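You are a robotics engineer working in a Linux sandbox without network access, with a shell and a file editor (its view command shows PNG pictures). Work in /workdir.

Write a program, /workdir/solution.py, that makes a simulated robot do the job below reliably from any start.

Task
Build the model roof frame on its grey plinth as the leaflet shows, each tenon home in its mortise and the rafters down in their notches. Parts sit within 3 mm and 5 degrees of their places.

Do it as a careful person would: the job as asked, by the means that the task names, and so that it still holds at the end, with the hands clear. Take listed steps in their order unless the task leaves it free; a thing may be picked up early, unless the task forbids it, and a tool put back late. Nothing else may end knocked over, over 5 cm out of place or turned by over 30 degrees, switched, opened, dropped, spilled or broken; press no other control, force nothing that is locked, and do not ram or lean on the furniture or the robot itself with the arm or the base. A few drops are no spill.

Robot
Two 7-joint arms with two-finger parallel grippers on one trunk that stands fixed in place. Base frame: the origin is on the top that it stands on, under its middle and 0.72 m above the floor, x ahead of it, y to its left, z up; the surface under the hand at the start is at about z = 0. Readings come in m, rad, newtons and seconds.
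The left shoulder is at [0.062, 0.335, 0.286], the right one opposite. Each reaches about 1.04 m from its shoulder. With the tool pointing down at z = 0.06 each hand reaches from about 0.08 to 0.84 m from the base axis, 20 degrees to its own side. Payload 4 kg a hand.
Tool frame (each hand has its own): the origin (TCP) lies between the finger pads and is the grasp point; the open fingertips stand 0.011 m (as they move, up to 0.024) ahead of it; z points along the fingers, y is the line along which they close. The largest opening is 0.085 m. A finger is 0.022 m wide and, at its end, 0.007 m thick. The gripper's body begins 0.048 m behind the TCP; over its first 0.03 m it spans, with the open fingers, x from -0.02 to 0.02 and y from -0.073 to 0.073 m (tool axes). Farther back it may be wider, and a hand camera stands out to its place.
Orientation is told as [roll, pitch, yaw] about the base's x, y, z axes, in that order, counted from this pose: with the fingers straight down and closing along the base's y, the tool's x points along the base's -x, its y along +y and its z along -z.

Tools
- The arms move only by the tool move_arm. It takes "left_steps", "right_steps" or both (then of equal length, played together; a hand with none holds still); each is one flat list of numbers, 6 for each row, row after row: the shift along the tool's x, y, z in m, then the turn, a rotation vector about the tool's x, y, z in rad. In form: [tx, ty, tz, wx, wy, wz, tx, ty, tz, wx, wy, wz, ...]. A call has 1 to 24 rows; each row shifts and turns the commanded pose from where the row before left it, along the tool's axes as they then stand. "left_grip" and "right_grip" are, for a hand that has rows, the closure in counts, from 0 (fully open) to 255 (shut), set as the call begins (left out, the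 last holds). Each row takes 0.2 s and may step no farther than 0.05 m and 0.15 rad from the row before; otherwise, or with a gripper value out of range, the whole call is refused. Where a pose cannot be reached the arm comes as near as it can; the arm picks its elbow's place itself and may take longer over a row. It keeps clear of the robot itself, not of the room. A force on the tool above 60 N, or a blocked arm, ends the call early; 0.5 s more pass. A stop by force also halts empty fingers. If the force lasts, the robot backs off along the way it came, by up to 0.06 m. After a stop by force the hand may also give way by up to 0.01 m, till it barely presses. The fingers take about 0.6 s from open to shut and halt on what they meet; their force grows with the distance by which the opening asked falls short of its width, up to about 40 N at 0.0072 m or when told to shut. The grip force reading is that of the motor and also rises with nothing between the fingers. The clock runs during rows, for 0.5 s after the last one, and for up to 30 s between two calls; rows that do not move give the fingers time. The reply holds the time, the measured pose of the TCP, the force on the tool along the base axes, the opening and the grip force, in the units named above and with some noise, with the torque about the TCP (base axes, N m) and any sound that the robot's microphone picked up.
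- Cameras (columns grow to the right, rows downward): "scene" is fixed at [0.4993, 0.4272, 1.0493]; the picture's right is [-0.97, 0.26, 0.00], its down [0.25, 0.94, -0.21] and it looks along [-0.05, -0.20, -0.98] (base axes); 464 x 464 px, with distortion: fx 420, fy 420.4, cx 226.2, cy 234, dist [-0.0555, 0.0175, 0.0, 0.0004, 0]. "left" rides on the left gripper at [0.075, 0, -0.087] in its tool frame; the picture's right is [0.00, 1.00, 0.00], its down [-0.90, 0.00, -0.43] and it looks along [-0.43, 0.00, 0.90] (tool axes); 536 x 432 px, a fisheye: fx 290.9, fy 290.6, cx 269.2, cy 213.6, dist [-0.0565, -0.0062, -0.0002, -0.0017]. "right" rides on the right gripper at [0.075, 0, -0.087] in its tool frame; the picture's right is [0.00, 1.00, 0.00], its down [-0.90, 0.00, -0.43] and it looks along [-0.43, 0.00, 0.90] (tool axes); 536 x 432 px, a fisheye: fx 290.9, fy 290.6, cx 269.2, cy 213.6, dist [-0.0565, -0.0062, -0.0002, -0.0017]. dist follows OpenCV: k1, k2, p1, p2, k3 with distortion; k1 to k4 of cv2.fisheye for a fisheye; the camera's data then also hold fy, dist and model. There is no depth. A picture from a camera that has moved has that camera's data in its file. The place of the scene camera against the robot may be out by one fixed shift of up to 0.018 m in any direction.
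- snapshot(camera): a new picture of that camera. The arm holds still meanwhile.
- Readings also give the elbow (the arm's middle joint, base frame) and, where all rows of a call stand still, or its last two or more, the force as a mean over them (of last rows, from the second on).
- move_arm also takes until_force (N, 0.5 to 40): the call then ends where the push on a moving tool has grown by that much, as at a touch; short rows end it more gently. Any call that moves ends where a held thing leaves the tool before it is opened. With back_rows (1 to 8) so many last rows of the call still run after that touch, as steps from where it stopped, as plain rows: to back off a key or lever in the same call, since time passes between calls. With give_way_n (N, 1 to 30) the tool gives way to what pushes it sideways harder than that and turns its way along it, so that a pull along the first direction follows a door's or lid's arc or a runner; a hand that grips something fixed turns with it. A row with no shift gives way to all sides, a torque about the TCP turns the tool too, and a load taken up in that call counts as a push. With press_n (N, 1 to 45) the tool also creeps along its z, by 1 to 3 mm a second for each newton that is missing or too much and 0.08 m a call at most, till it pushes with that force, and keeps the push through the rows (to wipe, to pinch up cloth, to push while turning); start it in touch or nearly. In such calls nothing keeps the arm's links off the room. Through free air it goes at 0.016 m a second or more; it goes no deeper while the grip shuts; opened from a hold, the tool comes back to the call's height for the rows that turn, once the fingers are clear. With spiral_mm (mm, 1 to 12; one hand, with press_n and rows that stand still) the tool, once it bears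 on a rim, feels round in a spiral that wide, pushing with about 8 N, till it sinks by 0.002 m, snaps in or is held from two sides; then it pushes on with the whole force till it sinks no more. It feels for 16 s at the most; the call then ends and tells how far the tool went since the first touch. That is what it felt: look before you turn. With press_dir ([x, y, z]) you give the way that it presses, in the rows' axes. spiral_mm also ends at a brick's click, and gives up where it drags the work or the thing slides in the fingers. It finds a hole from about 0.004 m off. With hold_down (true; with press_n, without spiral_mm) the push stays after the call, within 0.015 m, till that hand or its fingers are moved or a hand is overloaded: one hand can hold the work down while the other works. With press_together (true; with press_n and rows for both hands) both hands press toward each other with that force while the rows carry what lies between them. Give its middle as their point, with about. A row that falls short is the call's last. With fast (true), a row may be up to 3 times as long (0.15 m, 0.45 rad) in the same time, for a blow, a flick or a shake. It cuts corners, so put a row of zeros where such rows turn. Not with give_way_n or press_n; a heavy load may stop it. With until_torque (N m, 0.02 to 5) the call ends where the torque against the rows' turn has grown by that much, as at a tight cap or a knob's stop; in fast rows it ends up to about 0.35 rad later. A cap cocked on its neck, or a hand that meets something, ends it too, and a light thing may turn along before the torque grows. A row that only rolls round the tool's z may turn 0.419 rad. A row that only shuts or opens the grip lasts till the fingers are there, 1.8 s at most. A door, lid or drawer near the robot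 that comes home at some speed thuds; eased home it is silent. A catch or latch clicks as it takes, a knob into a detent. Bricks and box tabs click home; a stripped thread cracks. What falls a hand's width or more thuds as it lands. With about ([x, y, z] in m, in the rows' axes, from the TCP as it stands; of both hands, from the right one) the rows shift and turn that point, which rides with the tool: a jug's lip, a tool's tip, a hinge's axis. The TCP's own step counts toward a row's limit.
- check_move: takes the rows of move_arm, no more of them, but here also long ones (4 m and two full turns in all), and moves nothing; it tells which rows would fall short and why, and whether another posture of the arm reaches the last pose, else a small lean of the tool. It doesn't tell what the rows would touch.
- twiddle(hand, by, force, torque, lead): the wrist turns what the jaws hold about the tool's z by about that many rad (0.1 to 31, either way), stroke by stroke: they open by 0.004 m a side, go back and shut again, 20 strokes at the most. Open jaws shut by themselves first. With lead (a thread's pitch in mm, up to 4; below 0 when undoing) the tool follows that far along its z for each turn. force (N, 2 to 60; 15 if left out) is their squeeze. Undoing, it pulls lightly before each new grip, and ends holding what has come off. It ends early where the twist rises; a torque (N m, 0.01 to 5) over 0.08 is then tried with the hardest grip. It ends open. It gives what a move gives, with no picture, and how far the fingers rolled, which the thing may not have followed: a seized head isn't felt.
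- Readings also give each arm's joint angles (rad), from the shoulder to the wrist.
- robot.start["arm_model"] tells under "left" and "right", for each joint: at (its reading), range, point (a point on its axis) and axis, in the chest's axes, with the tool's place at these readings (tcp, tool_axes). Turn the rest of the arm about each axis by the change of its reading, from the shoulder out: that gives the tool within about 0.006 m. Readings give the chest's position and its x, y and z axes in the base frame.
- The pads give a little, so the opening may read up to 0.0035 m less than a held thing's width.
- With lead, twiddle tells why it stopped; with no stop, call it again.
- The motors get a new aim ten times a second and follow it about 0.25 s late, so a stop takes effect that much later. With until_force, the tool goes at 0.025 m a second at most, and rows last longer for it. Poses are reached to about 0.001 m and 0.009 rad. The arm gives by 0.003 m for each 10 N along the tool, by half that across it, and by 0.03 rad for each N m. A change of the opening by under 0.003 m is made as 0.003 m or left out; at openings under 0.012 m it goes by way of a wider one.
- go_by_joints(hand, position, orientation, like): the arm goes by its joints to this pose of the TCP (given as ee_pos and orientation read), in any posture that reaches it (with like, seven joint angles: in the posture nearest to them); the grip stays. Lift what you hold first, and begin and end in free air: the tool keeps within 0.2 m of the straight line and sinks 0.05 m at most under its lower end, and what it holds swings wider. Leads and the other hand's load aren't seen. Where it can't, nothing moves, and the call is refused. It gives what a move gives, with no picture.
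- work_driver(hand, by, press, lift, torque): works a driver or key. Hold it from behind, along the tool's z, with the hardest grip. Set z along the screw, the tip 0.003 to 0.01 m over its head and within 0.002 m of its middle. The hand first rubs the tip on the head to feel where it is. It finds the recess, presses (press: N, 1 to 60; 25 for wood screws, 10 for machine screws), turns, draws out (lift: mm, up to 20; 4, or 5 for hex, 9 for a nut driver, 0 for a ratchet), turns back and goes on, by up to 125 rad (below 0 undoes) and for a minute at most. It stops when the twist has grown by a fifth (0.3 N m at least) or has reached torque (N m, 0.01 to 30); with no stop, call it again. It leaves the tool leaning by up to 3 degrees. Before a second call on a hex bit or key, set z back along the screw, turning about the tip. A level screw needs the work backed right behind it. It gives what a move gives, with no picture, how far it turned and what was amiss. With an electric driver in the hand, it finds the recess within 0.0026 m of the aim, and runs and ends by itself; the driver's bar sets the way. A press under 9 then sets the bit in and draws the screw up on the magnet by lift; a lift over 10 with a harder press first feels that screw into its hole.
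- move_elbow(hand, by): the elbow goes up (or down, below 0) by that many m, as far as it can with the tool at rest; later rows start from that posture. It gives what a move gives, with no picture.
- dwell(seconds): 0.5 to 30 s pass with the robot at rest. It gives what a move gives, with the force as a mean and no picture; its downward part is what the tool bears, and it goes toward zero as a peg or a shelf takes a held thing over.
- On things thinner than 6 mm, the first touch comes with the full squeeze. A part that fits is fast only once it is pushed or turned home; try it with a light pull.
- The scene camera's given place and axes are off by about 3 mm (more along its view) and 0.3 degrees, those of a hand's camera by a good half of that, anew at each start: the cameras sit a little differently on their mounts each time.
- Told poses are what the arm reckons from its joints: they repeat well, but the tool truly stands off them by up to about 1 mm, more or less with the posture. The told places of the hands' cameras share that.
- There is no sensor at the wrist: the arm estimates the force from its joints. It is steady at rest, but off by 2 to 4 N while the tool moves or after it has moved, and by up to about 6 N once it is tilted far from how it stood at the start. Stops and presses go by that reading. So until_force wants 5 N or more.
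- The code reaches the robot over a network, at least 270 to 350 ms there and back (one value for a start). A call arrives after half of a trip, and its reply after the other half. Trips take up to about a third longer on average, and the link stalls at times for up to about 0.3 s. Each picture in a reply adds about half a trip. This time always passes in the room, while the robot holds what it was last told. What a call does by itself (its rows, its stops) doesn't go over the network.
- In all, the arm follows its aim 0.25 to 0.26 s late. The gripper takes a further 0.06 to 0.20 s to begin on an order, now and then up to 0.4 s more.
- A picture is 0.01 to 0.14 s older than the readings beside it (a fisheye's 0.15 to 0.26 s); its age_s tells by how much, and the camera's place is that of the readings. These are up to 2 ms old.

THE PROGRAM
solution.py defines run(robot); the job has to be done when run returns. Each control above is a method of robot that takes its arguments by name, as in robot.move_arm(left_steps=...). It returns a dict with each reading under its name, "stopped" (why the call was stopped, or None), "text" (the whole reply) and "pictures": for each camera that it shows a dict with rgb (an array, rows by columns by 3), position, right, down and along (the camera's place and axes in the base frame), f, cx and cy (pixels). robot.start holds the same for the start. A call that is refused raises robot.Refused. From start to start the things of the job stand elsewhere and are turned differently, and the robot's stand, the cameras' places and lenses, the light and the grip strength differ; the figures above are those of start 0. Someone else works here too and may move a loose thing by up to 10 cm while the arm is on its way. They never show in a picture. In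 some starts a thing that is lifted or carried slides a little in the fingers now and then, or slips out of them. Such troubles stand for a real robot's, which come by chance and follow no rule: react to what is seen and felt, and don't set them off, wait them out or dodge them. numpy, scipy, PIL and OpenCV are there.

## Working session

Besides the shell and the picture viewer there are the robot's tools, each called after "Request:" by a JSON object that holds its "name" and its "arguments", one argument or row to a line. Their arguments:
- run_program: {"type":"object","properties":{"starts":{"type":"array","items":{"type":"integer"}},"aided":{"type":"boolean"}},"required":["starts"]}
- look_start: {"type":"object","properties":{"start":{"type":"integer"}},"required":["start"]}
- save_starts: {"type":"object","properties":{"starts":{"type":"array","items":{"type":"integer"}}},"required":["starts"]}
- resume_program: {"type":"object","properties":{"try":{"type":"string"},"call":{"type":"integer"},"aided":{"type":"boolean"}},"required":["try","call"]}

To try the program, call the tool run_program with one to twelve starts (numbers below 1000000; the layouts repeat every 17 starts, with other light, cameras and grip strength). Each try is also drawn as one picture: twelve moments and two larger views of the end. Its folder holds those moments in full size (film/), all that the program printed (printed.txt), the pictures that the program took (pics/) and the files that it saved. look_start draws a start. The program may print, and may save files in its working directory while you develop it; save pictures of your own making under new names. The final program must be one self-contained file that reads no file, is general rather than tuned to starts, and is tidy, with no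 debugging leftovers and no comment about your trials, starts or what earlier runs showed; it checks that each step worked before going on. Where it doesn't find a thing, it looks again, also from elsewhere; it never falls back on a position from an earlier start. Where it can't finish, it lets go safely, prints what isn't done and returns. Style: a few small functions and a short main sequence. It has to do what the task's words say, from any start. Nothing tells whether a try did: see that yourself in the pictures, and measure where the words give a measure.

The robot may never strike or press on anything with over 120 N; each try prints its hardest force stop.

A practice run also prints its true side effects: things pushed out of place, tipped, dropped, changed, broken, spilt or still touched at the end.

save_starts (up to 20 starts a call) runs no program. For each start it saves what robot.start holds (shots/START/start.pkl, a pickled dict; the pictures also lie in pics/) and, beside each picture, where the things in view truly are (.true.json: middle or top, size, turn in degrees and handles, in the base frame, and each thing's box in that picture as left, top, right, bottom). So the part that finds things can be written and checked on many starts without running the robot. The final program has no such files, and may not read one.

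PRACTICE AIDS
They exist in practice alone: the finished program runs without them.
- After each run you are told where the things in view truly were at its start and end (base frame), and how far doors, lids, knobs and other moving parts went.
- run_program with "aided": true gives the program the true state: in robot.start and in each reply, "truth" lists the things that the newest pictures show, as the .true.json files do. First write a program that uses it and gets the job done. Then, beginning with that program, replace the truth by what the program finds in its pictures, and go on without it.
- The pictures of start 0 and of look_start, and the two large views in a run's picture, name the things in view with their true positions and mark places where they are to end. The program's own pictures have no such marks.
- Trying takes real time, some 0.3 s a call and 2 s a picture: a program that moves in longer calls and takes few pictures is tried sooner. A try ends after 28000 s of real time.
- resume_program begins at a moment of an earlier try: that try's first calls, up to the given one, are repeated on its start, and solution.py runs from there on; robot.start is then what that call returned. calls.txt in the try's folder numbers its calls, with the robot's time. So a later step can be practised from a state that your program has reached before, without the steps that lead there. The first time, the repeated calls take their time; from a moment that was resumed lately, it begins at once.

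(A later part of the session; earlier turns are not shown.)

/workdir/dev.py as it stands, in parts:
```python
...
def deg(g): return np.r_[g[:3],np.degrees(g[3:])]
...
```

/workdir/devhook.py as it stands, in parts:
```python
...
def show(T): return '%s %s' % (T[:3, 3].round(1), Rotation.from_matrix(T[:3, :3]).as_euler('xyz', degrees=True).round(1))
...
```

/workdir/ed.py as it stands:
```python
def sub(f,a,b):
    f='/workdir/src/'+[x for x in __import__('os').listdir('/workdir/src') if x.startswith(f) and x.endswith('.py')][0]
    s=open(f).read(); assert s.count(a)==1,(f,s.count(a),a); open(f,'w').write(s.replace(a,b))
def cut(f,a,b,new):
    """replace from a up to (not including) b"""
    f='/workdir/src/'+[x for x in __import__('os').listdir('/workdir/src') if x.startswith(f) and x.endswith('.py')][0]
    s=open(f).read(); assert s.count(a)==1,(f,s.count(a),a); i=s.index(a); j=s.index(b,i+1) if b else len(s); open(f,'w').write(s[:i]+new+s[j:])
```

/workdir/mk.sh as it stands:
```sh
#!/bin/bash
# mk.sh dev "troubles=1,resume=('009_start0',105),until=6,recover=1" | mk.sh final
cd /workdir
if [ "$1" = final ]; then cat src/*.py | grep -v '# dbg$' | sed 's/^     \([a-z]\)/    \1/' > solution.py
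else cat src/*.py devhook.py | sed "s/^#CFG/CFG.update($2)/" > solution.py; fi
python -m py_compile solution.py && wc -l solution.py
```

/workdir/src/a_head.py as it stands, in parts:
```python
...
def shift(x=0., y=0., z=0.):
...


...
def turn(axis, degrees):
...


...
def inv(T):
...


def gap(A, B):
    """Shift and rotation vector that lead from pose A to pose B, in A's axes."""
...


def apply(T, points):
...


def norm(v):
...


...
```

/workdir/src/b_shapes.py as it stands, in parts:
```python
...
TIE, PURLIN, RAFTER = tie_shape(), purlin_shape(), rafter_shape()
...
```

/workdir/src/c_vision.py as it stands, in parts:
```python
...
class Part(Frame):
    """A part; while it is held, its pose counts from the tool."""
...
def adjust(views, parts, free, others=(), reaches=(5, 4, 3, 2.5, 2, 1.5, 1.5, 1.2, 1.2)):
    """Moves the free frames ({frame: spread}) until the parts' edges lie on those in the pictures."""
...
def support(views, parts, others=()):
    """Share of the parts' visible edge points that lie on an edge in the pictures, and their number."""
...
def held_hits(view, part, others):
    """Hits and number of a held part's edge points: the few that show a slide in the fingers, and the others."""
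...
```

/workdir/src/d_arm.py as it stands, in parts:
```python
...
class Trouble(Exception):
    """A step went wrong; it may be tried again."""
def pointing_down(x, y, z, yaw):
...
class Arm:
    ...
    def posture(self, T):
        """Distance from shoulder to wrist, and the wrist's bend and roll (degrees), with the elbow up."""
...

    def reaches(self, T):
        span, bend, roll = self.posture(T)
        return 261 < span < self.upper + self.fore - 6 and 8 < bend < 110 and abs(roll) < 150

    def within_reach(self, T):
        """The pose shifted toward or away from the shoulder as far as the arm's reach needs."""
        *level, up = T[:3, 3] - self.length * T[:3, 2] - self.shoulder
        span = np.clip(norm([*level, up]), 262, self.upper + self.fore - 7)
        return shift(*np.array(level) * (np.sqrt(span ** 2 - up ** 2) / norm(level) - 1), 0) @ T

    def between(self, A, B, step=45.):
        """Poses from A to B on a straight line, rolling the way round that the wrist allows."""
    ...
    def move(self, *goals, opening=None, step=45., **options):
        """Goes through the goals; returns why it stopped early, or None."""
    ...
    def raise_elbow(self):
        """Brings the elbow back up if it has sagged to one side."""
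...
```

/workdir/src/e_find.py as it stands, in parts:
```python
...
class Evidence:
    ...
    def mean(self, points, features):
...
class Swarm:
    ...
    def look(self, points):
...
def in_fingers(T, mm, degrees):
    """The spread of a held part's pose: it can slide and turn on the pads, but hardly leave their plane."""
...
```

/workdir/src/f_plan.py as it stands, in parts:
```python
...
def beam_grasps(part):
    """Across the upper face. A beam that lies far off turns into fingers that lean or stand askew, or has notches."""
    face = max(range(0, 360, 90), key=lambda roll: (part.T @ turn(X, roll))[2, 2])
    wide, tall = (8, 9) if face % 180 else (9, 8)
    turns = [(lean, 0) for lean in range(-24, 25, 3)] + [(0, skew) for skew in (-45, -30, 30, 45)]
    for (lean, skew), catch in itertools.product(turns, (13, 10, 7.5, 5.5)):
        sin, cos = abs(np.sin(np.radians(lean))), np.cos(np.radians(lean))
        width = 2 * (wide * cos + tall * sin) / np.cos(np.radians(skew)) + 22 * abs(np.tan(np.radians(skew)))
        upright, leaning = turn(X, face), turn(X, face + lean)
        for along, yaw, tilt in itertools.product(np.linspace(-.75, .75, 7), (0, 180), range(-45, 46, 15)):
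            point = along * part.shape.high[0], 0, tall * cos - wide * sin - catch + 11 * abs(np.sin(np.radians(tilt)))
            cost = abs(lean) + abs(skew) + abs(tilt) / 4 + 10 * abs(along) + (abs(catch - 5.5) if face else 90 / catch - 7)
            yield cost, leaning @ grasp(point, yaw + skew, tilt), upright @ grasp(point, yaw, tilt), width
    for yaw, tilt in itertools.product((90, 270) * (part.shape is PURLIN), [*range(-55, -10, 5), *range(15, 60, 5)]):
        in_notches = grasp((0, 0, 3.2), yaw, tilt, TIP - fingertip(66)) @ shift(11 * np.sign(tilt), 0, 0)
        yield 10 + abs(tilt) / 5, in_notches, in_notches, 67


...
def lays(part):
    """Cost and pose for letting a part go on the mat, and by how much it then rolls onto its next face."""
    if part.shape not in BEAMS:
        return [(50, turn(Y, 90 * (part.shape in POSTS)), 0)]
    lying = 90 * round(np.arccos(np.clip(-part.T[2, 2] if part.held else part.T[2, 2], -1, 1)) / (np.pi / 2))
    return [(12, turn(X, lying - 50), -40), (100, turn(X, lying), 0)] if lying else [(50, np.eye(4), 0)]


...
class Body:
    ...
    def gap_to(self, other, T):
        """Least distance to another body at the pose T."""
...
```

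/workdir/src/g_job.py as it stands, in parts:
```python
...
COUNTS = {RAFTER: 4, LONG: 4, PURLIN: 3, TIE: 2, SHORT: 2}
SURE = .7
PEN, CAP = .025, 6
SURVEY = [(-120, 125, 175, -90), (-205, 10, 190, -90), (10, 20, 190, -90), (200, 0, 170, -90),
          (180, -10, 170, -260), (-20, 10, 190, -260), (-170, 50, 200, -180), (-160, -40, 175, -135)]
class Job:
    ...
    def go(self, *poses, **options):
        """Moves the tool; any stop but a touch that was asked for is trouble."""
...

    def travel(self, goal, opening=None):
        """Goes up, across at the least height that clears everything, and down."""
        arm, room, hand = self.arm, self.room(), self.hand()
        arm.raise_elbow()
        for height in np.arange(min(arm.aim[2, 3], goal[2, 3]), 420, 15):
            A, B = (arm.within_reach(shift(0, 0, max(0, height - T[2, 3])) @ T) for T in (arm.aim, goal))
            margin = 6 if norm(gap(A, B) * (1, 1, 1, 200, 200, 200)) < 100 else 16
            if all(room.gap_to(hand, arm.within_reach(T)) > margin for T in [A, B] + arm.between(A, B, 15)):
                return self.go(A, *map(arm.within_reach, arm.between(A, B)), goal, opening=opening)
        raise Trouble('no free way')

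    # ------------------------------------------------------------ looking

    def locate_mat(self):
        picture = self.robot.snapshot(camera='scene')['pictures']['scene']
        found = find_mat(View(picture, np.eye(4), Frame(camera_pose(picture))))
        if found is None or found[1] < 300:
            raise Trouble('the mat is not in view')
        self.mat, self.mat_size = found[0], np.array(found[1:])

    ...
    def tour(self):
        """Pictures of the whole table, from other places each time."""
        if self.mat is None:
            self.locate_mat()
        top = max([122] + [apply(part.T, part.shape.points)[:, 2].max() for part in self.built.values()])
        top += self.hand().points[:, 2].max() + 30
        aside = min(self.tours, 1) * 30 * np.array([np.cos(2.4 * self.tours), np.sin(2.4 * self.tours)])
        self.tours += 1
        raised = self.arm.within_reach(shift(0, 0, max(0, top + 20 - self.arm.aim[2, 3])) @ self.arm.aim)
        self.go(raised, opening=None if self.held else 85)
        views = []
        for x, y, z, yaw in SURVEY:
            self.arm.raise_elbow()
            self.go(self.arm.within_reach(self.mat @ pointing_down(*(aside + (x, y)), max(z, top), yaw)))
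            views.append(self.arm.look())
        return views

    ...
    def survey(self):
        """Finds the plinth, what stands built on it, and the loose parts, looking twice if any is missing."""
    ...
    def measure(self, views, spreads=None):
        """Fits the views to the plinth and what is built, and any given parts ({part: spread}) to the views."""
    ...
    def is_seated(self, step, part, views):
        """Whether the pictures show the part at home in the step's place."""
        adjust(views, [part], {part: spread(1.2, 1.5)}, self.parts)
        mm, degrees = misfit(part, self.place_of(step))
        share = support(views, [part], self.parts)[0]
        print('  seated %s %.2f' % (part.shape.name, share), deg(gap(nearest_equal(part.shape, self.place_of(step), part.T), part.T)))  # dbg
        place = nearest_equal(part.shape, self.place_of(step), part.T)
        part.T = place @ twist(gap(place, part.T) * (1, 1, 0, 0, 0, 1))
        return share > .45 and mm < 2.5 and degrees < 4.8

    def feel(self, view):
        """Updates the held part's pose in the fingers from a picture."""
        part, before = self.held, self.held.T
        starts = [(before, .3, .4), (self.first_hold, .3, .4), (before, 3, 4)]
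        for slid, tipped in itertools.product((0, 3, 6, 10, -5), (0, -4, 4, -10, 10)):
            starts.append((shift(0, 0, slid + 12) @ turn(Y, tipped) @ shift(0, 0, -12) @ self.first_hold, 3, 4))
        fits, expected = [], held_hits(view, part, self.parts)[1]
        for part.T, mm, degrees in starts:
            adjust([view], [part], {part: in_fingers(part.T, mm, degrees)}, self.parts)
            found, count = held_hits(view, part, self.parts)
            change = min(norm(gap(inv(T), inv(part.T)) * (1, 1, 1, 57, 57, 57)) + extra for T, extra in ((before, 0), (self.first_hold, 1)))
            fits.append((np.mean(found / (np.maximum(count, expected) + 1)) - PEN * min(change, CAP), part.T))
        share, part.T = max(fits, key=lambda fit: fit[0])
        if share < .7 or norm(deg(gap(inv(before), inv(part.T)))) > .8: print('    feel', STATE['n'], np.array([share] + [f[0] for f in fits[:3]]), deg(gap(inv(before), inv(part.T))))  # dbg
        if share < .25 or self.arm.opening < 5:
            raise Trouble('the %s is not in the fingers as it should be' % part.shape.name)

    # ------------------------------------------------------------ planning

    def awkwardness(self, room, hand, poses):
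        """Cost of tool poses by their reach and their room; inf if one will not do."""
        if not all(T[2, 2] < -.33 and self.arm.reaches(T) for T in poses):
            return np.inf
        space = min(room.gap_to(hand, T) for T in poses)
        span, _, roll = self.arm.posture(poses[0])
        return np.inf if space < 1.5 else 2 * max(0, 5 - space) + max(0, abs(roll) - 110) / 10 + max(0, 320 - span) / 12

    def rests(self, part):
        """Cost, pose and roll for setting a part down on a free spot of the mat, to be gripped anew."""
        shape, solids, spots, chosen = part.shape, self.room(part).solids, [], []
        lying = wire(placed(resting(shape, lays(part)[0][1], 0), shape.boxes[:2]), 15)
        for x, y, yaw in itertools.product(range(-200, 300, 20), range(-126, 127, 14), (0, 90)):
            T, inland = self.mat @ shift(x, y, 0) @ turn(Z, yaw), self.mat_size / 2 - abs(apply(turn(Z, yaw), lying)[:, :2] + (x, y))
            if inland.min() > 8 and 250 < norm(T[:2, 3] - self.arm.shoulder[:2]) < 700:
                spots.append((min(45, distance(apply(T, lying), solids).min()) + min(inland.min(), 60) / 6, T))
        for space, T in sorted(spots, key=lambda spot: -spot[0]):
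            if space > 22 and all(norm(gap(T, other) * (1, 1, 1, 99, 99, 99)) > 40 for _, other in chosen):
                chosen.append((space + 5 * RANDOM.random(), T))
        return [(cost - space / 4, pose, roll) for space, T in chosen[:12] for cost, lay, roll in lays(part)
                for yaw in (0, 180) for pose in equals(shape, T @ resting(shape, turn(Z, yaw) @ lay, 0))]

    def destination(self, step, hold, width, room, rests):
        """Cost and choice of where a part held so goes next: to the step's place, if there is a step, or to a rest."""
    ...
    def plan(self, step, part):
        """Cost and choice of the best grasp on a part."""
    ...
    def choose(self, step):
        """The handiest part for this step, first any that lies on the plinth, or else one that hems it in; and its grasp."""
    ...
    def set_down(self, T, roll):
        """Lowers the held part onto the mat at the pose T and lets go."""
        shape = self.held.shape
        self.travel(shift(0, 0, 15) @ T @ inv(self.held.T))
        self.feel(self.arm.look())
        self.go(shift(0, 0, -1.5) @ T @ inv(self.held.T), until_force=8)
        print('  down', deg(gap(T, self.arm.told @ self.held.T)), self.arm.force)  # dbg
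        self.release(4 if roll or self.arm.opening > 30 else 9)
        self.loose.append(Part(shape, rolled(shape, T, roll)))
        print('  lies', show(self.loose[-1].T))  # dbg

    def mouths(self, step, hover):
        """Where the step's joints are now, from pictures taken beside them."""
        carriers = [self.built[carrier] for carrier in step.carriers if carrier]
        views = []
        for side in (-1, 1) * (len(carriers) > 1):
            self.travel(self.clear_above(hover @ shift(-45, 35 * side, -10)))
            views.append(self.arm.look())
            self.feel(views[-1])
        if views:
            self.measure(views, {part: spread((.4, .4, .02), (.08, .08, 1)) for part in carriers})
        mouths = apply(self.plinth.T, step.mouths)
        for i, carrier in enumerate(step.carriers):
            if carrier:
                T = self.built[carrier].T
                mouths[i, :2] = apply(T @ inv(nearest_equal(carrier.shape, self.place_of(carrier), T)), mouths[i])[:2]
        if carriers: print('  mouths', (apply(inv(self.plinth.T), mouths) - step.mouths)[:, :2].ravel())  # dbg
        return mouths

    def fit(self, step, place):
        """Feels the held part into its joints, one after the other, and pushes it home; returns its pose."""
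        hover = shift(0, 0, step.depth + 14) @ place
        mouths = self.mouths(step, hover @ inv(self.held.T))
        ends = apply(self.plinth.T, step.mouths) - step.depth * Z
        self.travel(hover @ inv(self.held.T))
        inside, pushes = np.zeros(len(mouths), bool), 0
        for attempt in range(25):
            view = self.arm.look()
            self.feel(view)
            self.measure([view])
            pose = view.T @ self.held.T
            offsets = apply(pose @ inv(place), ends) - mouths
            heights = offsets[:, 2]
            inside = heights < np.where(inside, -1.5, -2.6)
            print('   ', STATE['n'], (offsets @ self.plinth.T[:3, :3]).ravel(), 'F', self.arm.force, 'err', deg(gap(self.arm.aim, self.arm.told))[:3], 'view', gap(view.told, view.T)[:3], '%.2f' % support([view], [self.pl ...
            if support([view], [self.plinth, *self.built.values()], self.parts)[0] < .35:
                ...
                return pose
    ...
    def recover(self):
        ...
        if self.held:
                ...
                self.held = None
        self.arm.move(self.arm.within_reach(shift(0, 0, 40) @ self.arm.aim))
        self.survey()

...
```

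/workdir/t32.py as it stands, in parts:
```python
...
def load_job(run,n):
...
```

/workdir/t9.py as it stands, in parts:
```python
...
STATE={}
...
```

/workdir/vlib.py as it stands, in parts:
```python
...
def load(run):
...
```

```bash
cd /workdir; cat > /tmp/e6.py <<'EOF'
from ed import *
# lays
sub('f', "    lying = 90 * round(np.arccos(np.clip(-part.T[2, 2] if part.held else part.T[2, 2], -1, 1)) / (np.pi / 2))\n",
 "    up = -part.T[2] if part.held else part.T[2]\n    lying = 90 * round(np.arctan2(abs(up[1]), up[2]) / (np.pi / 2))\n")
# skew
sub('f', "np.linspace(-.75, .75, 7), (0, 180)", "np.linspace(-.75, .75, 7) / (1 + abs(skew) / 90), (0, 180)")
sub('f', "(abs(catch - 5.5) if face else", "(abs(catch - 5.5 - abs(tilt) / 15) if face else")
# ease
cut('d', '    def reaches(self', '    def within_reach', '''    def reaches(self, T, ease):
        span, bend, roll = self.posture(T)
        return 261 - 2 * ease < span < self.upper + self.fore - 6 + ease and 8 - ease < bend < 110 + ease \\
            and abs(roll) < 150 + 3 * ease

''')
cut('g', '    def awkwardness(self', '    def rests(self', '''    def awkwardness(self, room, hand, poses):
        """Cost of tool poses by their reach and their room; inf if one will not do. The limits ease once a part is held."""
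        ease = 3 * bool(self.held)
        if not all(T[2, 2] < -.33 + ease / 25 and self.arm.reaches(T, ease) for T in poses):
            return np.inf
        space = min(room.gap_to(hand, T) for T in poses)
        span, _, roll = self.arm.posture(poses[0])
        cost = 2 * max(0, 5 - space) + 10 * max(0, 1.5 - space) + max(0, abs(roll) - 110) / 10 + max(0, 320 - span) / 12
        return np.inf if space < 1.5 - ease else cost

''')
# way up
cut('g', '    def travel(self', '    # ------------------------------------------------------------ looking', '''    def way_up(self, T):
        """The nearest pose beside T from which hand and load can rise without catching on anything."""
        room, hand = self.room(), self.hand()
        least = min(room.gap_to(hand, T), 4) - 1
        asides = [shift(mm * np.cos(a), mm * np.sin(a)) @ T for mm in (12, 25, 45) for a in np.arange(8) * np.pi / 4]
        for pose in map(self.arm.within_reach, [T, T @ shift(0, 0, -35)] + asides):
            column = [self.arm.within_reach(shift(0, 0, lift) @ pose) for lift in range(8, 170, 8)]
            if all(room.gap_to(hand, on_way) > least for on_way in self.arm.between(T, pose, 8) + column):
                if norm(gap(T, pose)) > 5: print('  way up', show(T), show(pose))  # dbg
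                return pose
        return T

    def travel(self, goal, opening=None):
        """Goes up, across at the least height that clears everything, and down."""
        arm, room, hand = self.arm, self.room(), self.hand()
        arm.raise_elbow()
        start, end = self.way_up(arm.aim), self.way_up(goal)
        for height in np.arange(min(start[2, 3], end[2, 3]), 420, 15):
            A, B = (arm.within_reach(shift(0, 0, max(0, height - T[2, 3])) @ T) for T in (start, end))
            margin = 6 if norm(gap(A, B) * (1, 1, 1, 200, 200, 200)) < 100 else 16
            if all(room.gap_to(hand, arm.within_reach(T)) > margin for T in [A, B] + arm.between(A, B, 15)):
                return self.go(start, A, *map(arm.within_reach, arm.between(A, B)), end, goal, opening=opening)
        raise Trouble('no free way')

''')
sub('g', '''        raised = self.arm.within_reach(shift(0, 0, max(0, top + 20 - self.arm.aim[2, 3])) @ self.arm.aim)
        self.go(raised, opening=None if self.held else 85)
        views = []
        for x, y, z, yaw in SURVEY:
            self.arm.raise_elbow()
            self.go(self.arm.within_reach(self.mat @ pointing_down(*(aside + (x, y)), max(z, top), yaw)))
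''', '''        start, views = self.way_up(self.arm.aim) if self.plinth else self.arm.aim, []
        self.go(start, self.arm.within_reach(shift(0, 0, max(0, top + 20 - start[2, 3])) @ start))
        for x, y, z, yaw in SURVEY:
            self.arm.raise_elbow()
            goal = self.arm.within_reach(self.mat @ pointing_down(*(aside + (x, y)), max(z, top), yaw))
            self.go(goal, opening=None if self.held else 85)
''')
sub('g', "        self.arm.move(self.arm.within_reach(shift(0, 0, 40) @ self.arm.aim))\n        self.survey()", "        self.arm.move(self.arm.within_reach(shift(0, 0, 15) @ self.arm.aim))\n        self.survey()")
# feel
cut('g', '    def feel(self', '    # ------------------------------------------------------------ planning', '''    def feel(self, view):
        """Updates the held part's pose in the fingers from a picture; returns whether the picture shows it so."""
        part, before = self.held, self.held.T
        if self.arm.opening < 5:
            raise Trouble('the %s is not in the fingers' % part.shape.name)
        fits, expected = [], held_hits(view, part, self.parts)[1]

        def fit_from(T, mm=3., degrees=4.):
            part.T = T
            adjust([view], [part], {part: in_fingers(T, mm, degrees)}, self.parts)
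            found, count = held_hits(view, part, self.parts)
            change = [norm(gap(inv(old), inv(part.T)) * (1, 1, 1, 57, 57, 57)) for old in (before, self.first_hold)]
            return np.mean(found / (np.maximum(count, expected) + 1)) - min(change[0], change[1] + 1, 6) / 40, part.T

        fits = [fit_from(before, .3, .4), fit_from(self.first_hold, .3, .4), fit_from(before)]
        for aside in (0, -6, 6, -12, 12):
            fits += [fit_from(shift(aside, 0, slid + 12) @ turn(Y, tipped) @ shift(0, 0, -12) @ self.first_hold)
                     for slid in (0, 3, 6, 10, -5) for tipped in (0, -4, 4, -10, 10)]
            share, part.T = max(fits, key=lambda fit: fit[0])
            if share > .45:
                break
        if share < .62 or norm(deg(gap(inv(before), inv(part.T)))) > .8: print('    feel', STATE['n'], np.array([share] + [f[0] for f in fits[:3]]), deg(gap(inv(before), inv(part.T))))  # dbg
        return share > .3

''')
sub('g', "fits, expected = [], held_hits(view, part, self.parts)[1]", "expected = held_hits(view, part, self.parts)[1]")
sub('g', 'SURE = .7\nPEN, CAP = .025, 6', 'SURE = .7')
sub('g', '''        self.feel(self.arm.look())
        ready = self.tries and self.held.shape is step.shape
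''', '''        ready = self.feel(self.arm.look()) and self.tries and self.held.shape is step.shape
''')
sub('g', '''            self.feel(view)
            self.measure([view])
''', '''            if not self.feel(view):
                raise Trouble('the %s has slid in the fingers' % step.shape.name)
            self.measure([view])
''')
sub('g', '''        mouths = apply(self.plinth.T, step.mouths)
        for i, carrier''', '''            print('  carriers', ['%.2f/%d' % support(views, [part], self.parts) for part in carriers])  # dbg
            if min(support(views, [part], self.parts)[0] for part in carriers) < .35:
                raise Trouble('the frame is not as it was built')
        mouths = apply(self.plinth.T, step.mouths)
        for i, carrier''')
sub('g', "return share > .45 and mm < 2.5", "return share > .55 and mm < 2.5")
EOF
python /tmp/e6.py; cat > t34.py <<'EOF'
from t32 import *
job=load_job('016_start35',170) if 170 in pickle.load(open('runs/016_start35/saves.pkl','rb'))['saves'] else load_job('016_start35',163)
part=[p for p in job.loose if p.shape is TIE][0]
c,(_,reach,hold,w,sl)=job.plan(job.steps[5],part); job.loose.remove(part); job.held=Part(TIE,inv(hold),True); job.arm.opening=18
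t=time.time(); job.way_up(shift(0,0,25)@part.T@reach); print(time.time()-t)
job=load_job('016_start35',114); t=time.time()
part,(c,reach,hold,w,sl)=job.choose(job.steps[5]); print(time.time()-t,show(part.T),c,show(reach@turn(Y,180)),w,sl,show(hold@turn(Y,180)))
d=job.destination(None,hold,18,job.room(part),job.rests(part)); print(d[0],show(d[1][1]))
job=load_job('016_start20',229); d=job.destination(None,inv(job.held.T),18,job.room(),job.rests(job.held)); print(d[0],show(d[1][1]))
EOF
python t34.py
```

```text
  way up [728.87 260.66  80.8 ] [-179.22    4.29   18.11] [740.87 260.66  80.8 ] [-179.22    4.29   18.11]
0.18283343315124512
4.3779990673065186 [933.22 203.95  10.23] [89.9   0.4  87.68] 64.25 [ 49.5   28.25 -12.  ] [-125.26   30.    -54.74] 44.62741699796952 12 [54.47 28.25 -0.  ] [-90.   0. -45.]
92.63963266388222 [722.59 219.05  18.  ] [90.    0.   89.29]
40.392001423285414 [621.64 324.3   17.  ] [  0.     0.   179.42]
```

```bash
cd /workdir; cat > /tmp/e7.py <<'EOF'
from ed import *
sub('g', '''        for pose in map(self.arm.within_reach, [T, T @ shift(0, 0, -35)] + asides):
''', '''        for pose in map(self.arm.within_reach, [T, T @ shift(0, 0, -35)] + asides if least > -2.5 else []):
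''')
EOF
python /tmp/e7.py; ./mk.sh dev "troubles=4"
```

```text
1513 solution.py
```

Request:
{"name": "run_program", "arguments": {
  "starts": [52,37,24,25],
  "aided": true
}}

```text
start 52: the program ran to its end; ended at 825 s after 403 calls; force stops 0; side effects: none; picture: runs/017_start52/film.png
truly, at the start (base frame, m): model plinth middle [0.562, 0.203, 0.02], turned 179.0 degrees; long model post middle [0.359, 0.307, 0.067], turned 179.0 degrees; long model post middle [0.311, 0.308, 0.067], turned 179.0 degrees; long model post middle [0.263, 0.309, 0.067], turned 179.0 degrees; long model post middle [0.359, 0.355, 0.067], turned 179.0 degrees; model tie beam middle [0.931, 0.204, 0.009], turned -27.0 degrees; short model post middle [0.311, 0.356, 0.048], turned 179.0 degrees; model tie beam middle [0.472, 0.342, 0.017], turned -91.0 degrees; short model post middle [0.263, 0.357, 0.048], turned 179.0 degrees; notched model beam middle [0.768, 0.225, 0.017], turned -91.0 degrees; notched model beam middle [0.816, 0.225, 0.017], turned -91.0 degrees; notched model beam middle [0.864, 0.224, 0.017], turned -91.0 degrees; model rafter pair middle [0.38, 0.178, 0.067], turned 179.0 degrees; model rafter pair middle [0.334, 0.179, 0.067], turned 179.0 degrees; model rafter pair middle [0.288, 0.179, 0.067], turned 179.0 degrees; model rafter pair middle [0.242, 0.18, 0.067], turned 179.0 degrees
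truly, at the end (base frame, m): model plinth middle [0.562, 0.203, 0.02], turned 179.0 degrees; long model post middle [0.647, 0.147, 0.076], turned 179.0 degrees; long model post middle [0.478, 0.26, 0.076], turned 89.0 degrees; long model post middle [0.477, 0.15, 0.076], turned 179.0 degrees; long model post middle [0.648, 0.257, 0.076], turned 179.0 degrees; model tie beam middle [0.478, 0.205, 0.109], turned 179.0 degrees; short model post middle [0.648, 0.202, 0.143], turned 179.0 degrees; model tie beam middle [0.648, 0.202, 0.109], turned 179.0 degrees; short model post middle [0.478, 0.205, 0.143], turned 179.0 degrees; notched model beam middle [0.562, 0.148, 0.125], turned -1.0 degrees; notched model beam middle [0.563, 0.258, 0.125], turned -1.0 degrees; notched model beam middle [0.563, 0.203, 0.177], turned 179.0 degrees; model rafter pair middle [0.675, 0.201, 0.151], turned -1.0 degrees; model rafter pair middle [0.603, 0.203, 0.151], turned 179.0 degrees; model rafter pair middle [0.523, 0.204, 0.151], turned 179.0 degrees; model rafter pair middle [0.451, 0.205, 0.151], turned 179.0 degrees
Trouble: the tie beam is not where it was seen
The frame is built.
real 1676 cpu 251 calls 403 pics 154

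start 37: the program ran to its end; ended at 833 s after 435 calls; force stops 0; side effects: none; picture: runs/017_start37/film.png
truly, at the start (base frame, m): model plinth middle [0.507, 0.187, 0.02], turned 180.0 degrees; long model post middle [0.303, 0.289, 0.067], turned 180.0 degrees; long model post middle [0.255, 0.29, 0.067], turned 180.0 degrees; long model post middle [0.207, 0.29, 0.067], turned 180.0 degrees; long model post middle [0.303, 0.337, 0.067], turned 180.0 degrees; model tie beam middle [0.598, 0.324, 0.017], turned -90.0 degrees; short model post middle [0.255, 0.338, 0.048], turned 180.0 degrees; model tie beam middle [0.416, 0.325, 0.017], turned -90.0 degrees; short model post middle [0.207, 0.338, 0.048], turned 180.0 degrees; notched model beam middle [0.712, 0.211, 0.017], turned -90.0 degrees; notched model beam middle [0.897, 0.243, 0.013], turned 116.0 degrees; notched model beam middle [0.794, 0.15, 0.017], turned -96.0 degrees; model rafter pair middle [0.325, 0.16, 0.067], turned 180.0 degrees; model rafter pair middle [0.279, 0.161, 0.067], turned 180.0 degrees; model rafter pair middle [0.233, 0.161, 0.067], turned 180.0 degrees; model rafter pair middle [0.187, 0.161, 0.067], turned 180.0 degrees
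truly, at the end (base frame, m): model plinth middle [0.507, 0.187, 0.02], turned 180.0 degrees; long model post middle [0.593, 0.242, 0.076], turned 180.0 degrees; long model post middle [0.423, 0.243, 0.076], turned 180.0 degrees; long model post middle [0.422, 0.133, 0.076], turned 90.0 degrees; long model post middle [0.592, 0.132, 0.076], turned 180.0 degrees; model tie beam middle [0.423, 0.188, 0.109], turned 180.0 degrees; short model post middle [0.593, 0.187, 0.143], turned 180.0 degrees; model tie beam middle [0.593, 0.187, 0.109], turned 0.0 degrees; short model post middle [0.423, 0.188, 0.143], turned 180.0 degrees; notched model beam middle [0.507, 0.132, 0.125], turned 0.0 degrees; notched model beam middle [0.508, 0.187, 0.177], turned 180.0 degrees; notched model beam middle [0.508, 0.242, 0.125], turned 0.0 degrees; model rafter pair middle [0.62, 0.186, 0.151], turned -1.0 degrees; model rafter pair middle [0.549, 0.188, 0.151], turned 179.0 degrees; model rafter pair middle [0.469, 0.188, 0.151], turned 179.0 degrees; model rafter pair middle [0.396, 0.188, 0.151], turned 179.0 degrees
Trouble: the frame is not as it was built
Trouble: the frame is not as it was built
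The frame is built.
real 1710 cpu 229 calls 435 pics 170

start 24: the program ran to its end; ended at 815 s after 417 calls; force stops 0; side effects: none; picture: runs/017_start24/film.png
truly, at the start (base frame, m): model plinth middle [0.491, 0.164, 0.02], turned 177.0 degrees; long model post middle [0.291, 0.276, 0.067], turned 177.0 degrees; long model post middle [0.243, 0.279, 0.067], turned 177.0 degrees; long model post middle [0.195, 0.281, 0.067], turned 177.0 degrees; long model post middle [0.294, 0.324, 0.067], turned 177.0 degrees; model tie beam middle [0.588, 0.296, 0.017], turned -93.0 degrees; short model post middle [0.246, 0.326, 0.048], turned 177.0 degrees; model tie beam middle [0.406, 0.306, 0.017], turned -93.0 degrees; short model post middle [0.198, 0.329, 0.048], turned 177.0 degrees; notched model beam middle [0.697, 0.178, 0.017], turned -93.0 degrees; notched model beam middle [0.745, 0.176, 0.017], turned -93.0 degrees; notched model beam middle [0.867, 0.216, 0.014], turned 112.0 degrees; model rafter pair middle [0.307, 0.146, 0.067], turned 177.0 degrees; model rafter pair middle [0.261, 0.148, 0.067], turned 177.0 degrees; model rafter pair middle [0.215, 0.151, 0.067], turned 177.0 degrees; model rafter pair middle [0.17, 0.153, 0.067], turned 177.0 degrees
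truly, at the end (base frame, m): model plinth middle [0.491, 0.164, 0.02], turned 177.0 degrees; long model post middle [0.579, 0.215, 0.076], turned 177.0 degrees; long model post middle [0.409, 0.224, 0.076], turned 177.0 degrees; long model post middle [0.403, 0.114, 0.076], turned 87.0 degrees; long model post middle [0.573, 0.105, 0.076], turned 177.0 degrees; model tie beam middle [0.406, 0.169, 0.109], turned 177.0 degrees; short model post middle [0.576, 0.16, 0.143], turned -93.0 degrees; model tie beam middle [0.576, 0.16, 0.109], turned 177.0 degrees; short model post middle [0.406, 0.169, 0.143], turned 177.0 degrees; notched model beam middle [0.488, 0.11, 0.125], turned -3.0 degrees; notched model beam middle [0.494, 0.219, 0.125], turned -3.0 degrees; notched model beam middle [0.492, 0.165, 0.177], turned 177.0 degrees; model rafter pair middle [0.603, 0.158, 0.151], turned -3.0 degrees; model rafter pair middle [0.532, 0.162, 0.151], turned -3.0 degrees; model rafter pair middle [0.452, 0.166, 0.151], turned 177.0 degrees; model rafter pair middle [0.379, 0.17, 0.151], turned 177.0 degrees
Trouble: the frame is not as it was built
Trouble: the frame is not as it was built
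The frame is built.
real 1725 cpu 237 calls 417 pics 165

start 25: the program ran to its end; ended at 679 s after 364 calls; force stops 0; side effects: none; picture: runs/017_start25/film.png
truly, at the start (base frame, m): model plinth middle [0.47, 0.191, 0.02], turned -179.0 degrees; long model post middle [0.262, 0.286, 0.067], turned -179.0 degrees; long model post middle [0.214, 0.285, 0.067], turned -179.0 degrees; long model post middle [0.166, 0.284, 0.067], turned -179.0 degrees; long model post middle [0.261, 0.334, 0.067], turned -179.0 degrees; model tie beam middle [0.556, 0.33, 0.017], turned -89.0 degrees; short model post middle [0.213, 0.333, 0.048], turned -179.0 degrees; model tie beam middle [0.374, 0.325, 0.017], turned -89.0 degrees; short model post middle [0.165, 0.332, 0.048], turned -179.0 degrees; notched model beam middle [0.674, 0.221, 0.017], turned -89.0 degrees; notched model beam middle [0.722, 0.222, 0.017], turned -89.0 degrees; notched model beam middle [0.846, 0.178, 0.014], turned 64.0 degrees; model rafter pair middle [0.289, 0.158, 0.067], turned -179.0 degrees; model rafter pair middle [0.243, 0.157, 0.067], turned -179.0 degrees; model rafter pair middle [0.197, 0.156, 0.067], turned -179.0 degrees; model rafter pair middle [0.151, 0.155, 0.067], turned -179.0 degrees
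truly, at the end (base frame, m): model plinth middle [0.47, 0.191, 0.02], turned -179.0 degrees; long model post middle [0.554, 0.248, 0.076], turned -88.0 degrees; long model post middle [0.384, 0.243, 0.076], turned -178.0 degrees; long model post middle [0.387, 0.133, 0.076], turned 91.0 degrees; long model post middle [0.557, 0.138, 0.076], turned -179.0 degrees; model tie beam middle [0.385, 0.188, 0.109], turned -178.0 degrees; short model post middle [0.556, 0.193, 0.143], turned -88.0 degrees; model tie beam middle [0.555, 0.193, 0.109], turned 1.0 degrees; short model post middle [0.386, 0.188, 0.143], turned -179.0 degrees; notched model beam middle [0.471, 0.136, 0.125], turned 1.0 degrees; notched model beam middle [0.469, 0.246, 0.125], turned 2.0 degrees; notched model beam middle [0.471, 0.19, 0.177], turned -178.0 degrees; model rafter pair middle [0.583, 0.194, 0.151], turned -179.0 degrees; model rafter pair middle [0.511, 0.191, 0.151], turned -179.0 degrees; model rafter pair middle [0.431, 0.189, 0.151], turned -179.0 degrees; model rafter pair middle [0.358, 0.188, 0.151], turned 1.0 degrees
Trouble: out of reach
The frame is built.
real 1408 cpu 178 calls 364 pics 143
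```

```bash
cd /workdir; for s in 52 37 24 25; do echo "== $s"; grep -B7 -A1 Trouble runs/017_start$s/debug.txt | cut -c1-210; done; echo; grep -h carriers runs/017_*/debug.txt | tr -d "[]'," | awk '{print $2,$3,$4}' | tr '\n' ';'; grep -h "way up" runs/017_*/debug.txt; sed -n '/STEP 5/,/STEP 6/p' runs/017_start52/debug.txt | grep -v seated | cut -c1-170 | head -40
```

```text
== 52
  hover 0.61 64 [ -0.34  -0.97  -2.21 -88.35  -0.65  -1.25]
  pick [717.  258.8  14.8] [-88.4  -1.2  89. ] cost 7.5 [ 56.2 -27.5   0. ] [90.  0. -0.] 16 12
  elbow 25.28690444143831 [-18.  65. -36.  48.  18.  73.  86.]
  elbow 7.28690444143831 [-13.  62. -20.  49.   3.  71.  93.] [-0.23 -0.15  0.42  0.01 -0.14  0.13]
  hover 0.71 68 [-0.11 -0.97 -0.91 82.76  0.35  0.53]
  pick [717.9 258.6  15.7] [-5.6 -0.6 89.1] cost 8.7 [43.7  0.  21. ] [ 0. 15.  0.] 18 12
  hover 0.63 127 [   0.79    0.34    0.11 -177.14   -0.28    2.73]
Trouble: the tie beam is not where it was seen
STEP 5 tie beam call 129 clock 289.9 real 573
== 37
  pick [700. 218.  17.] [ 0.  0. 90.] cost 2.4 [-32.   0.  19.] [ 0. -0.  0.] 18 12
  hover 0.69 176 [ 0.76 -0.13 -1.26 -0.21  0.37 -0.12]
  gripped 18.0 [ 0.42  0.3  -0.84 -0.08 -0.03  0.25] [-0.3 -0.5 -0.3]
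    feel 240 [0.58 0.58 0.58 0.56] [ 0.28 -0.16  0.04  0.04 -0.13 -0.23]
  destination 0.0 [507.2 187.4 177. ] [  0.    0.  179.6] hold [-31.9  -0.2  18.1] [-0.  -0.1  0.2]
    feel 242 [0.56 0.42 0.4  0.42] [ 4.26  0.2   1.42 -0.07  1.14  0.1 ]
  carriers ['0.00/0', '0.75/157']
Trouble: the frame is not as it was built
STEP 10 notched beam call 244 clock 459.4 real 938
--
  seated short post 0.83 [ 0.94  0.72 -0.24 -0.2   0.44  0.55]
  seated notched beam 0.89 [-0.98 -0.41 -0.17  0.51 -0.12 -0.25]
  seated notched beam 0.91 [-0.66 -0.59  0.36 -0.23 -0.18  0.16]
survey 263 10 r0.87(324,160,66,t0) r0.82(232,160,66,t0) r0.82(278,160,66,t0) r0.76(186,160,66,t0)
STEP 10 notched beam call 263 clock 491.0 real 1015
  destination 0.0 [506.7 186.4 177.2] [ -0.3   0.1 179.8] hold [-35.7  -0.   16.2] [-0.   0.8  0.2]
  carriers ['0.00/0', '0.71/155']
Trouble: the frame is not as it was built
STEP 10 notched beam call 268 clock 506.2 real 1046
== 24
STEP 10 notched beam call 230 clock 433.6 real 947
  pick [686.9 188.7  17. ] [ 0.   0.  87.3] cost 2.4 [-32.   0.  19.] [ 0. -0.  0.] 18 12
  hover 0.95 170 [ 0.98  0.36  0.28  0.25 -0.06 -0.29]
  gripped 18.0 [-0.33  0.03  0.15 -0.02 -0.06 -0.06] [0.6 0.4 3.2]
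    feel 238 [0.81 0.78 0.78 0.81] [-0.47 -0.44  0.82 -0.16  0.81 -0.04]
  destination 0.0 [490.6 164.6 177. ] [  0.   0. 177.] hold [-31.9  -0.4  18.3] [0.2 0.9 0. ]
  carriers ['0.00/0', '0.70/155']
Trouble: the frame is not as it was built
STEP 10 notched beam call 242 clock 461.2 real 995
--
  seated notched beam 0.85 [-0.6   0.45  0.4   0.24 -0.    0.24]
  seated notched beam 0.86 [-0.37  0.49  0.24  1.1   0.    0.14]
survey 261 10 r0.81(307,146,67,t0) r0.79(214,150,66,t0) r0.79(261,148,67,t0) r0.73(169,154,68,t0)
STEP 10 notched beam call 261 clock 492.9 real 1061
    feel 262 [0.83 0.82 0.83 0.77] [ 0.07  0.07 -0.63  0.12 -0.53 -0.06]
  destination 0.0 [490.6 165.  177.1] [  0.   0. 177.] hold [-31.9  -0.3  19. ] [0.1 0.3 0.1]
  carriers ['0.00/0', '0.71/154']
Trouble: the frame is not as it was built
STEP 10 notched beam call 266 clock 510.0 real 1093
== 25
    201 [ 0.29 -0.34 -5.22] F [-0.4 -0.2  0.8] err [0.05 0.27 0.55] view [-0.32 -0.72  0.5 ] 0.91
    203 [ -0.75  -0.43 -11.74] F [-0.9 -0.1  6.3] err [-1.66 -0.21 -1.76] view [-0.   -0.17  0.46] 0.90
  seated short post 0.87 [-0.31 -0.77 -0.03 -0.1   0.65  0.21]
STEP 10 notched beam call 206 clock 383.2 real 805
  pick [847.4 177.4  11.8] [ 4.   1.2 63.9] cost 14.0 [-0.  -4.4 23.4] [ 0. 20. 90.] 67 5.5
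  hover 0.66 177 [-0.35  0.76  2.2   1.7   1.14  0.52]
  !! 210 395.7 ['left hand out of reach, approached as far as the arm can: row 1 (row 1: joint 4 at its end (1 is at the shoulder); short by 0.011 m and 0.0 rad)'] [  8.  85. -12.   1.   6.  81.  17.] 0.0724 [0
Trouble: out of reach
STEP 10 notched beam call 210 clock 395.7 real 819

0.77/182 0.72/226 ;0.69/202 0.83/211 ;0.89/89 0.77/112 ;0.93/78 0.75/110 ;0.00/0 0.70/155 ;0.00/0 0.71/154 ;0.67/65 0.67/103 ;0.87/547 0.98/335 0.84/467;0.93/397 0.97/240 0.81/362;0.92/208 0.91/344 0.88/299;0.84/156 0.89/310 0.90/282;0.76/228 0.78/194 ;0.74/240 0.79/203 ;0.98/76 0.89/107 ;0.91/77 0.76/108 ;0.75/58 0.81/92 ;1.00/336 0.91/548 0.91/455;0.97/240 0.92/403 0.91/332;0.97/208 0.94/344 0.93/248;0.88/315 0.96/254 0.92/341;0.80/228 0.79/188 ;0.77/193 0.88/205 ;0.92/83 0.90/92 ;0.90/88 0.84/98 ;0.00/0 0.75/157 ;0.00/0 0.71/155 ;0.81/62 0.78/89 ;0.88/548 0.99/336 0.88/472;0.97/238 0.91/394 0.91/332;0.97/208 0.95/341 0.93/295;0.93/170 0.88/310 0.93/284;0.77/193 0.80/226 ;0.72/240 0.78/203 ;0.99/77 0.74/103 ;0.89/85 0.84/105 ;0.82/54 0.68/93 ;0.87/547 0.97/336 0.88/448;0.98/240 0.92/402 0.88/339;0.97/209 0.92/345 0.89/299;0.94/171 0.88/312 0.93/286;STEP 5 tie beam call 108 clock 213.1 real 456
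  pick [932.  203.7   8.6] [89.7 -0.  87.9] cost 64.2 [ 49.5  28.2 -12. ] [-125.3   30.   -54.7] 45 12
  hover 0.84 91 [-0.85 -0.12 -1.04  0.23  0.22  0.05]
  gripped 16.8 [-1.72  2.22  1.41 -0.14 -0.25 -0.42] [ 0.8 -0.7  1.6]
    feel 115 [0.16 0.11 0.11 0.09] [ 2.31  0.45 -6.15  0.18 -4.89 -0.1 ]
  destination 8.4 [723.2 259.1  20.9] [40.   0.  89.4] hold [57.  36.4 -0.5] [-90.2   0.1 -40.4]
    feel 118 [0.46 0.44 0.05 0.46] [-0.11 -0.32 -0.94 -0.06  0.64 -0.06]
  down [ 0.3  -1.38 -0.34 -0.12  0.33  0.03] [-3.2 -2.   3.1]
  lies [716.  259.1  17. ] [ 0.   0.  89.4]
STEP 5 tie beam call 121 clock 252.3 real 518
  pick [716.  259.1  17. ] [ 0.   0.  89.4] cost 8.7 [43.7  0.  21. ] [ 0. 15.  0.] 18 5.5
  hover 0.61 64 [ -0.34  -0.97  -2.21 -88.35  -0.65  -1.25]
  pick [717.  258.8  14.8] [-88.4  -1.2  89. ] cost 7.5 [ 56.2 -27.5   0. ] [90.  0. -0.] 16 12
  elbow 25.28690444143831 [-18.  65. -36.  48.  18.  73.  86.]
  elbow 7.28690444143831 [-13.  62. -20.  49.   3.  71.  93.] [-0.23 -0.15  0.42  0.01 -0.14  0.13]
  hover 0.71 68 [-0.11 -0.97 -0.91 82.76  0.35  0.53]
  pick [717.9 258.6  15.7] [-5.6 -0.6 89.1] cost 8.7 [43.7  0.  21. ] [ 0. 15.  0.] 18 12
  hover 0.63 127 [   0.79    0.34    0.11 -177.14   -0.28    2.73]
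Trouble: the tie beam is not where it was seen
STEP 5 tie beam call 129 clock 289.9 real 573
survey 147 5 r0.80(379,177,67,t0) r0.79(333,178,67,t0) r0.72(287,179,67,t0) n0.93(767,225,17,t1) n0.91(863,224,17,t0) n0.89(815,224,17,t1) t0.88(730,257,18,t91) s0.75(263
STEP 5 tie beam call 147 clock 324.4 real 657
  pick [730.5 257.8  18.4] [90.5 -0.1 91.2] cost 0.0 [ 0.  27.5 -0. ] [ 90.   0. 180.] 16 5.5
  hover 1.00 64 [-0.34  0.1   0.09 -0.19 -0.06 -0.21]
  gripped 16.0 [ 0.29  0.3   0.27 -0.16  0.04 -0.06] [-0.1  0.4  0.4]
  destination 7.7 [644.  329.9  20.9] [40.   0.  -0.6] hold [-0.4 27.8 -0.1] [ 90.  -0. 180.]
  down [ 0.64  0.49  0.3  -0.03 -0.11 -0.03] [-2.8  0.4  4.7]
  lies [644.  337.1  17. ] [-0.   0.  -0.6]
STEP 5 tie beam call 159 clock 377.9 real 721
  pick [644.  337.1  17. ] [-0.   0.  -0.6] cost 6.2 [-25.   0.  21.] [  0.  15. 180.] 18 12
  hover 1.00 102 [ 0.04  0.9   0.15 -0.08 -0.01  0.12]
  gripped 17.9 [-0.01  0.26  0.13 -0.07 -0.11 -0.05] [-1.2  0.4  1.1]
    feel 166 [0.93 0.91 0.91 0.93] [-0.69 -0.21  0.48 -0.03  0.35 -0.02]
  destination 0.0 [477.2 204.2 109.1] [ -0.    0.2 -90.8] hold [-25.5   0.2  20.5] [   0.    15.5 -180. ]
  carriers ['0.72/240', '0.78/203']
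  mouths [-0.38  0.31 -0.    0.31]
    172 [ 0.36 -1.14 14.59 -0.32 -1.14 14.17] F [-0.3  1.  -0.4] err [ 0.2  -0.09 -0.3 ] view [0.57 0.35 0.39] 0.88
    174 [ 0.35 -0.26 -4.36  0.74 -0.47  2.43] F [-0.6  1.4  0.5] err [ 0.23 -0.33  0.13] view [0.41 0.19 0.09] 0.92
    176 [-0.49  0.41 -6.57 -0.5   0.4  -4.65] F [0.  0.3 0.4] err [-0.08  0.04 -0.06] view [0.28 0.52 0.4 ] 0.87
    178 [  0.49  -0.41 -30.6    0.39  -0.41 -30.62] F [-1.2 -0.6  5.8] err [ 0.55 -0.45 -2.27] view [0.65 0.62 0.4 ] 0.92
```

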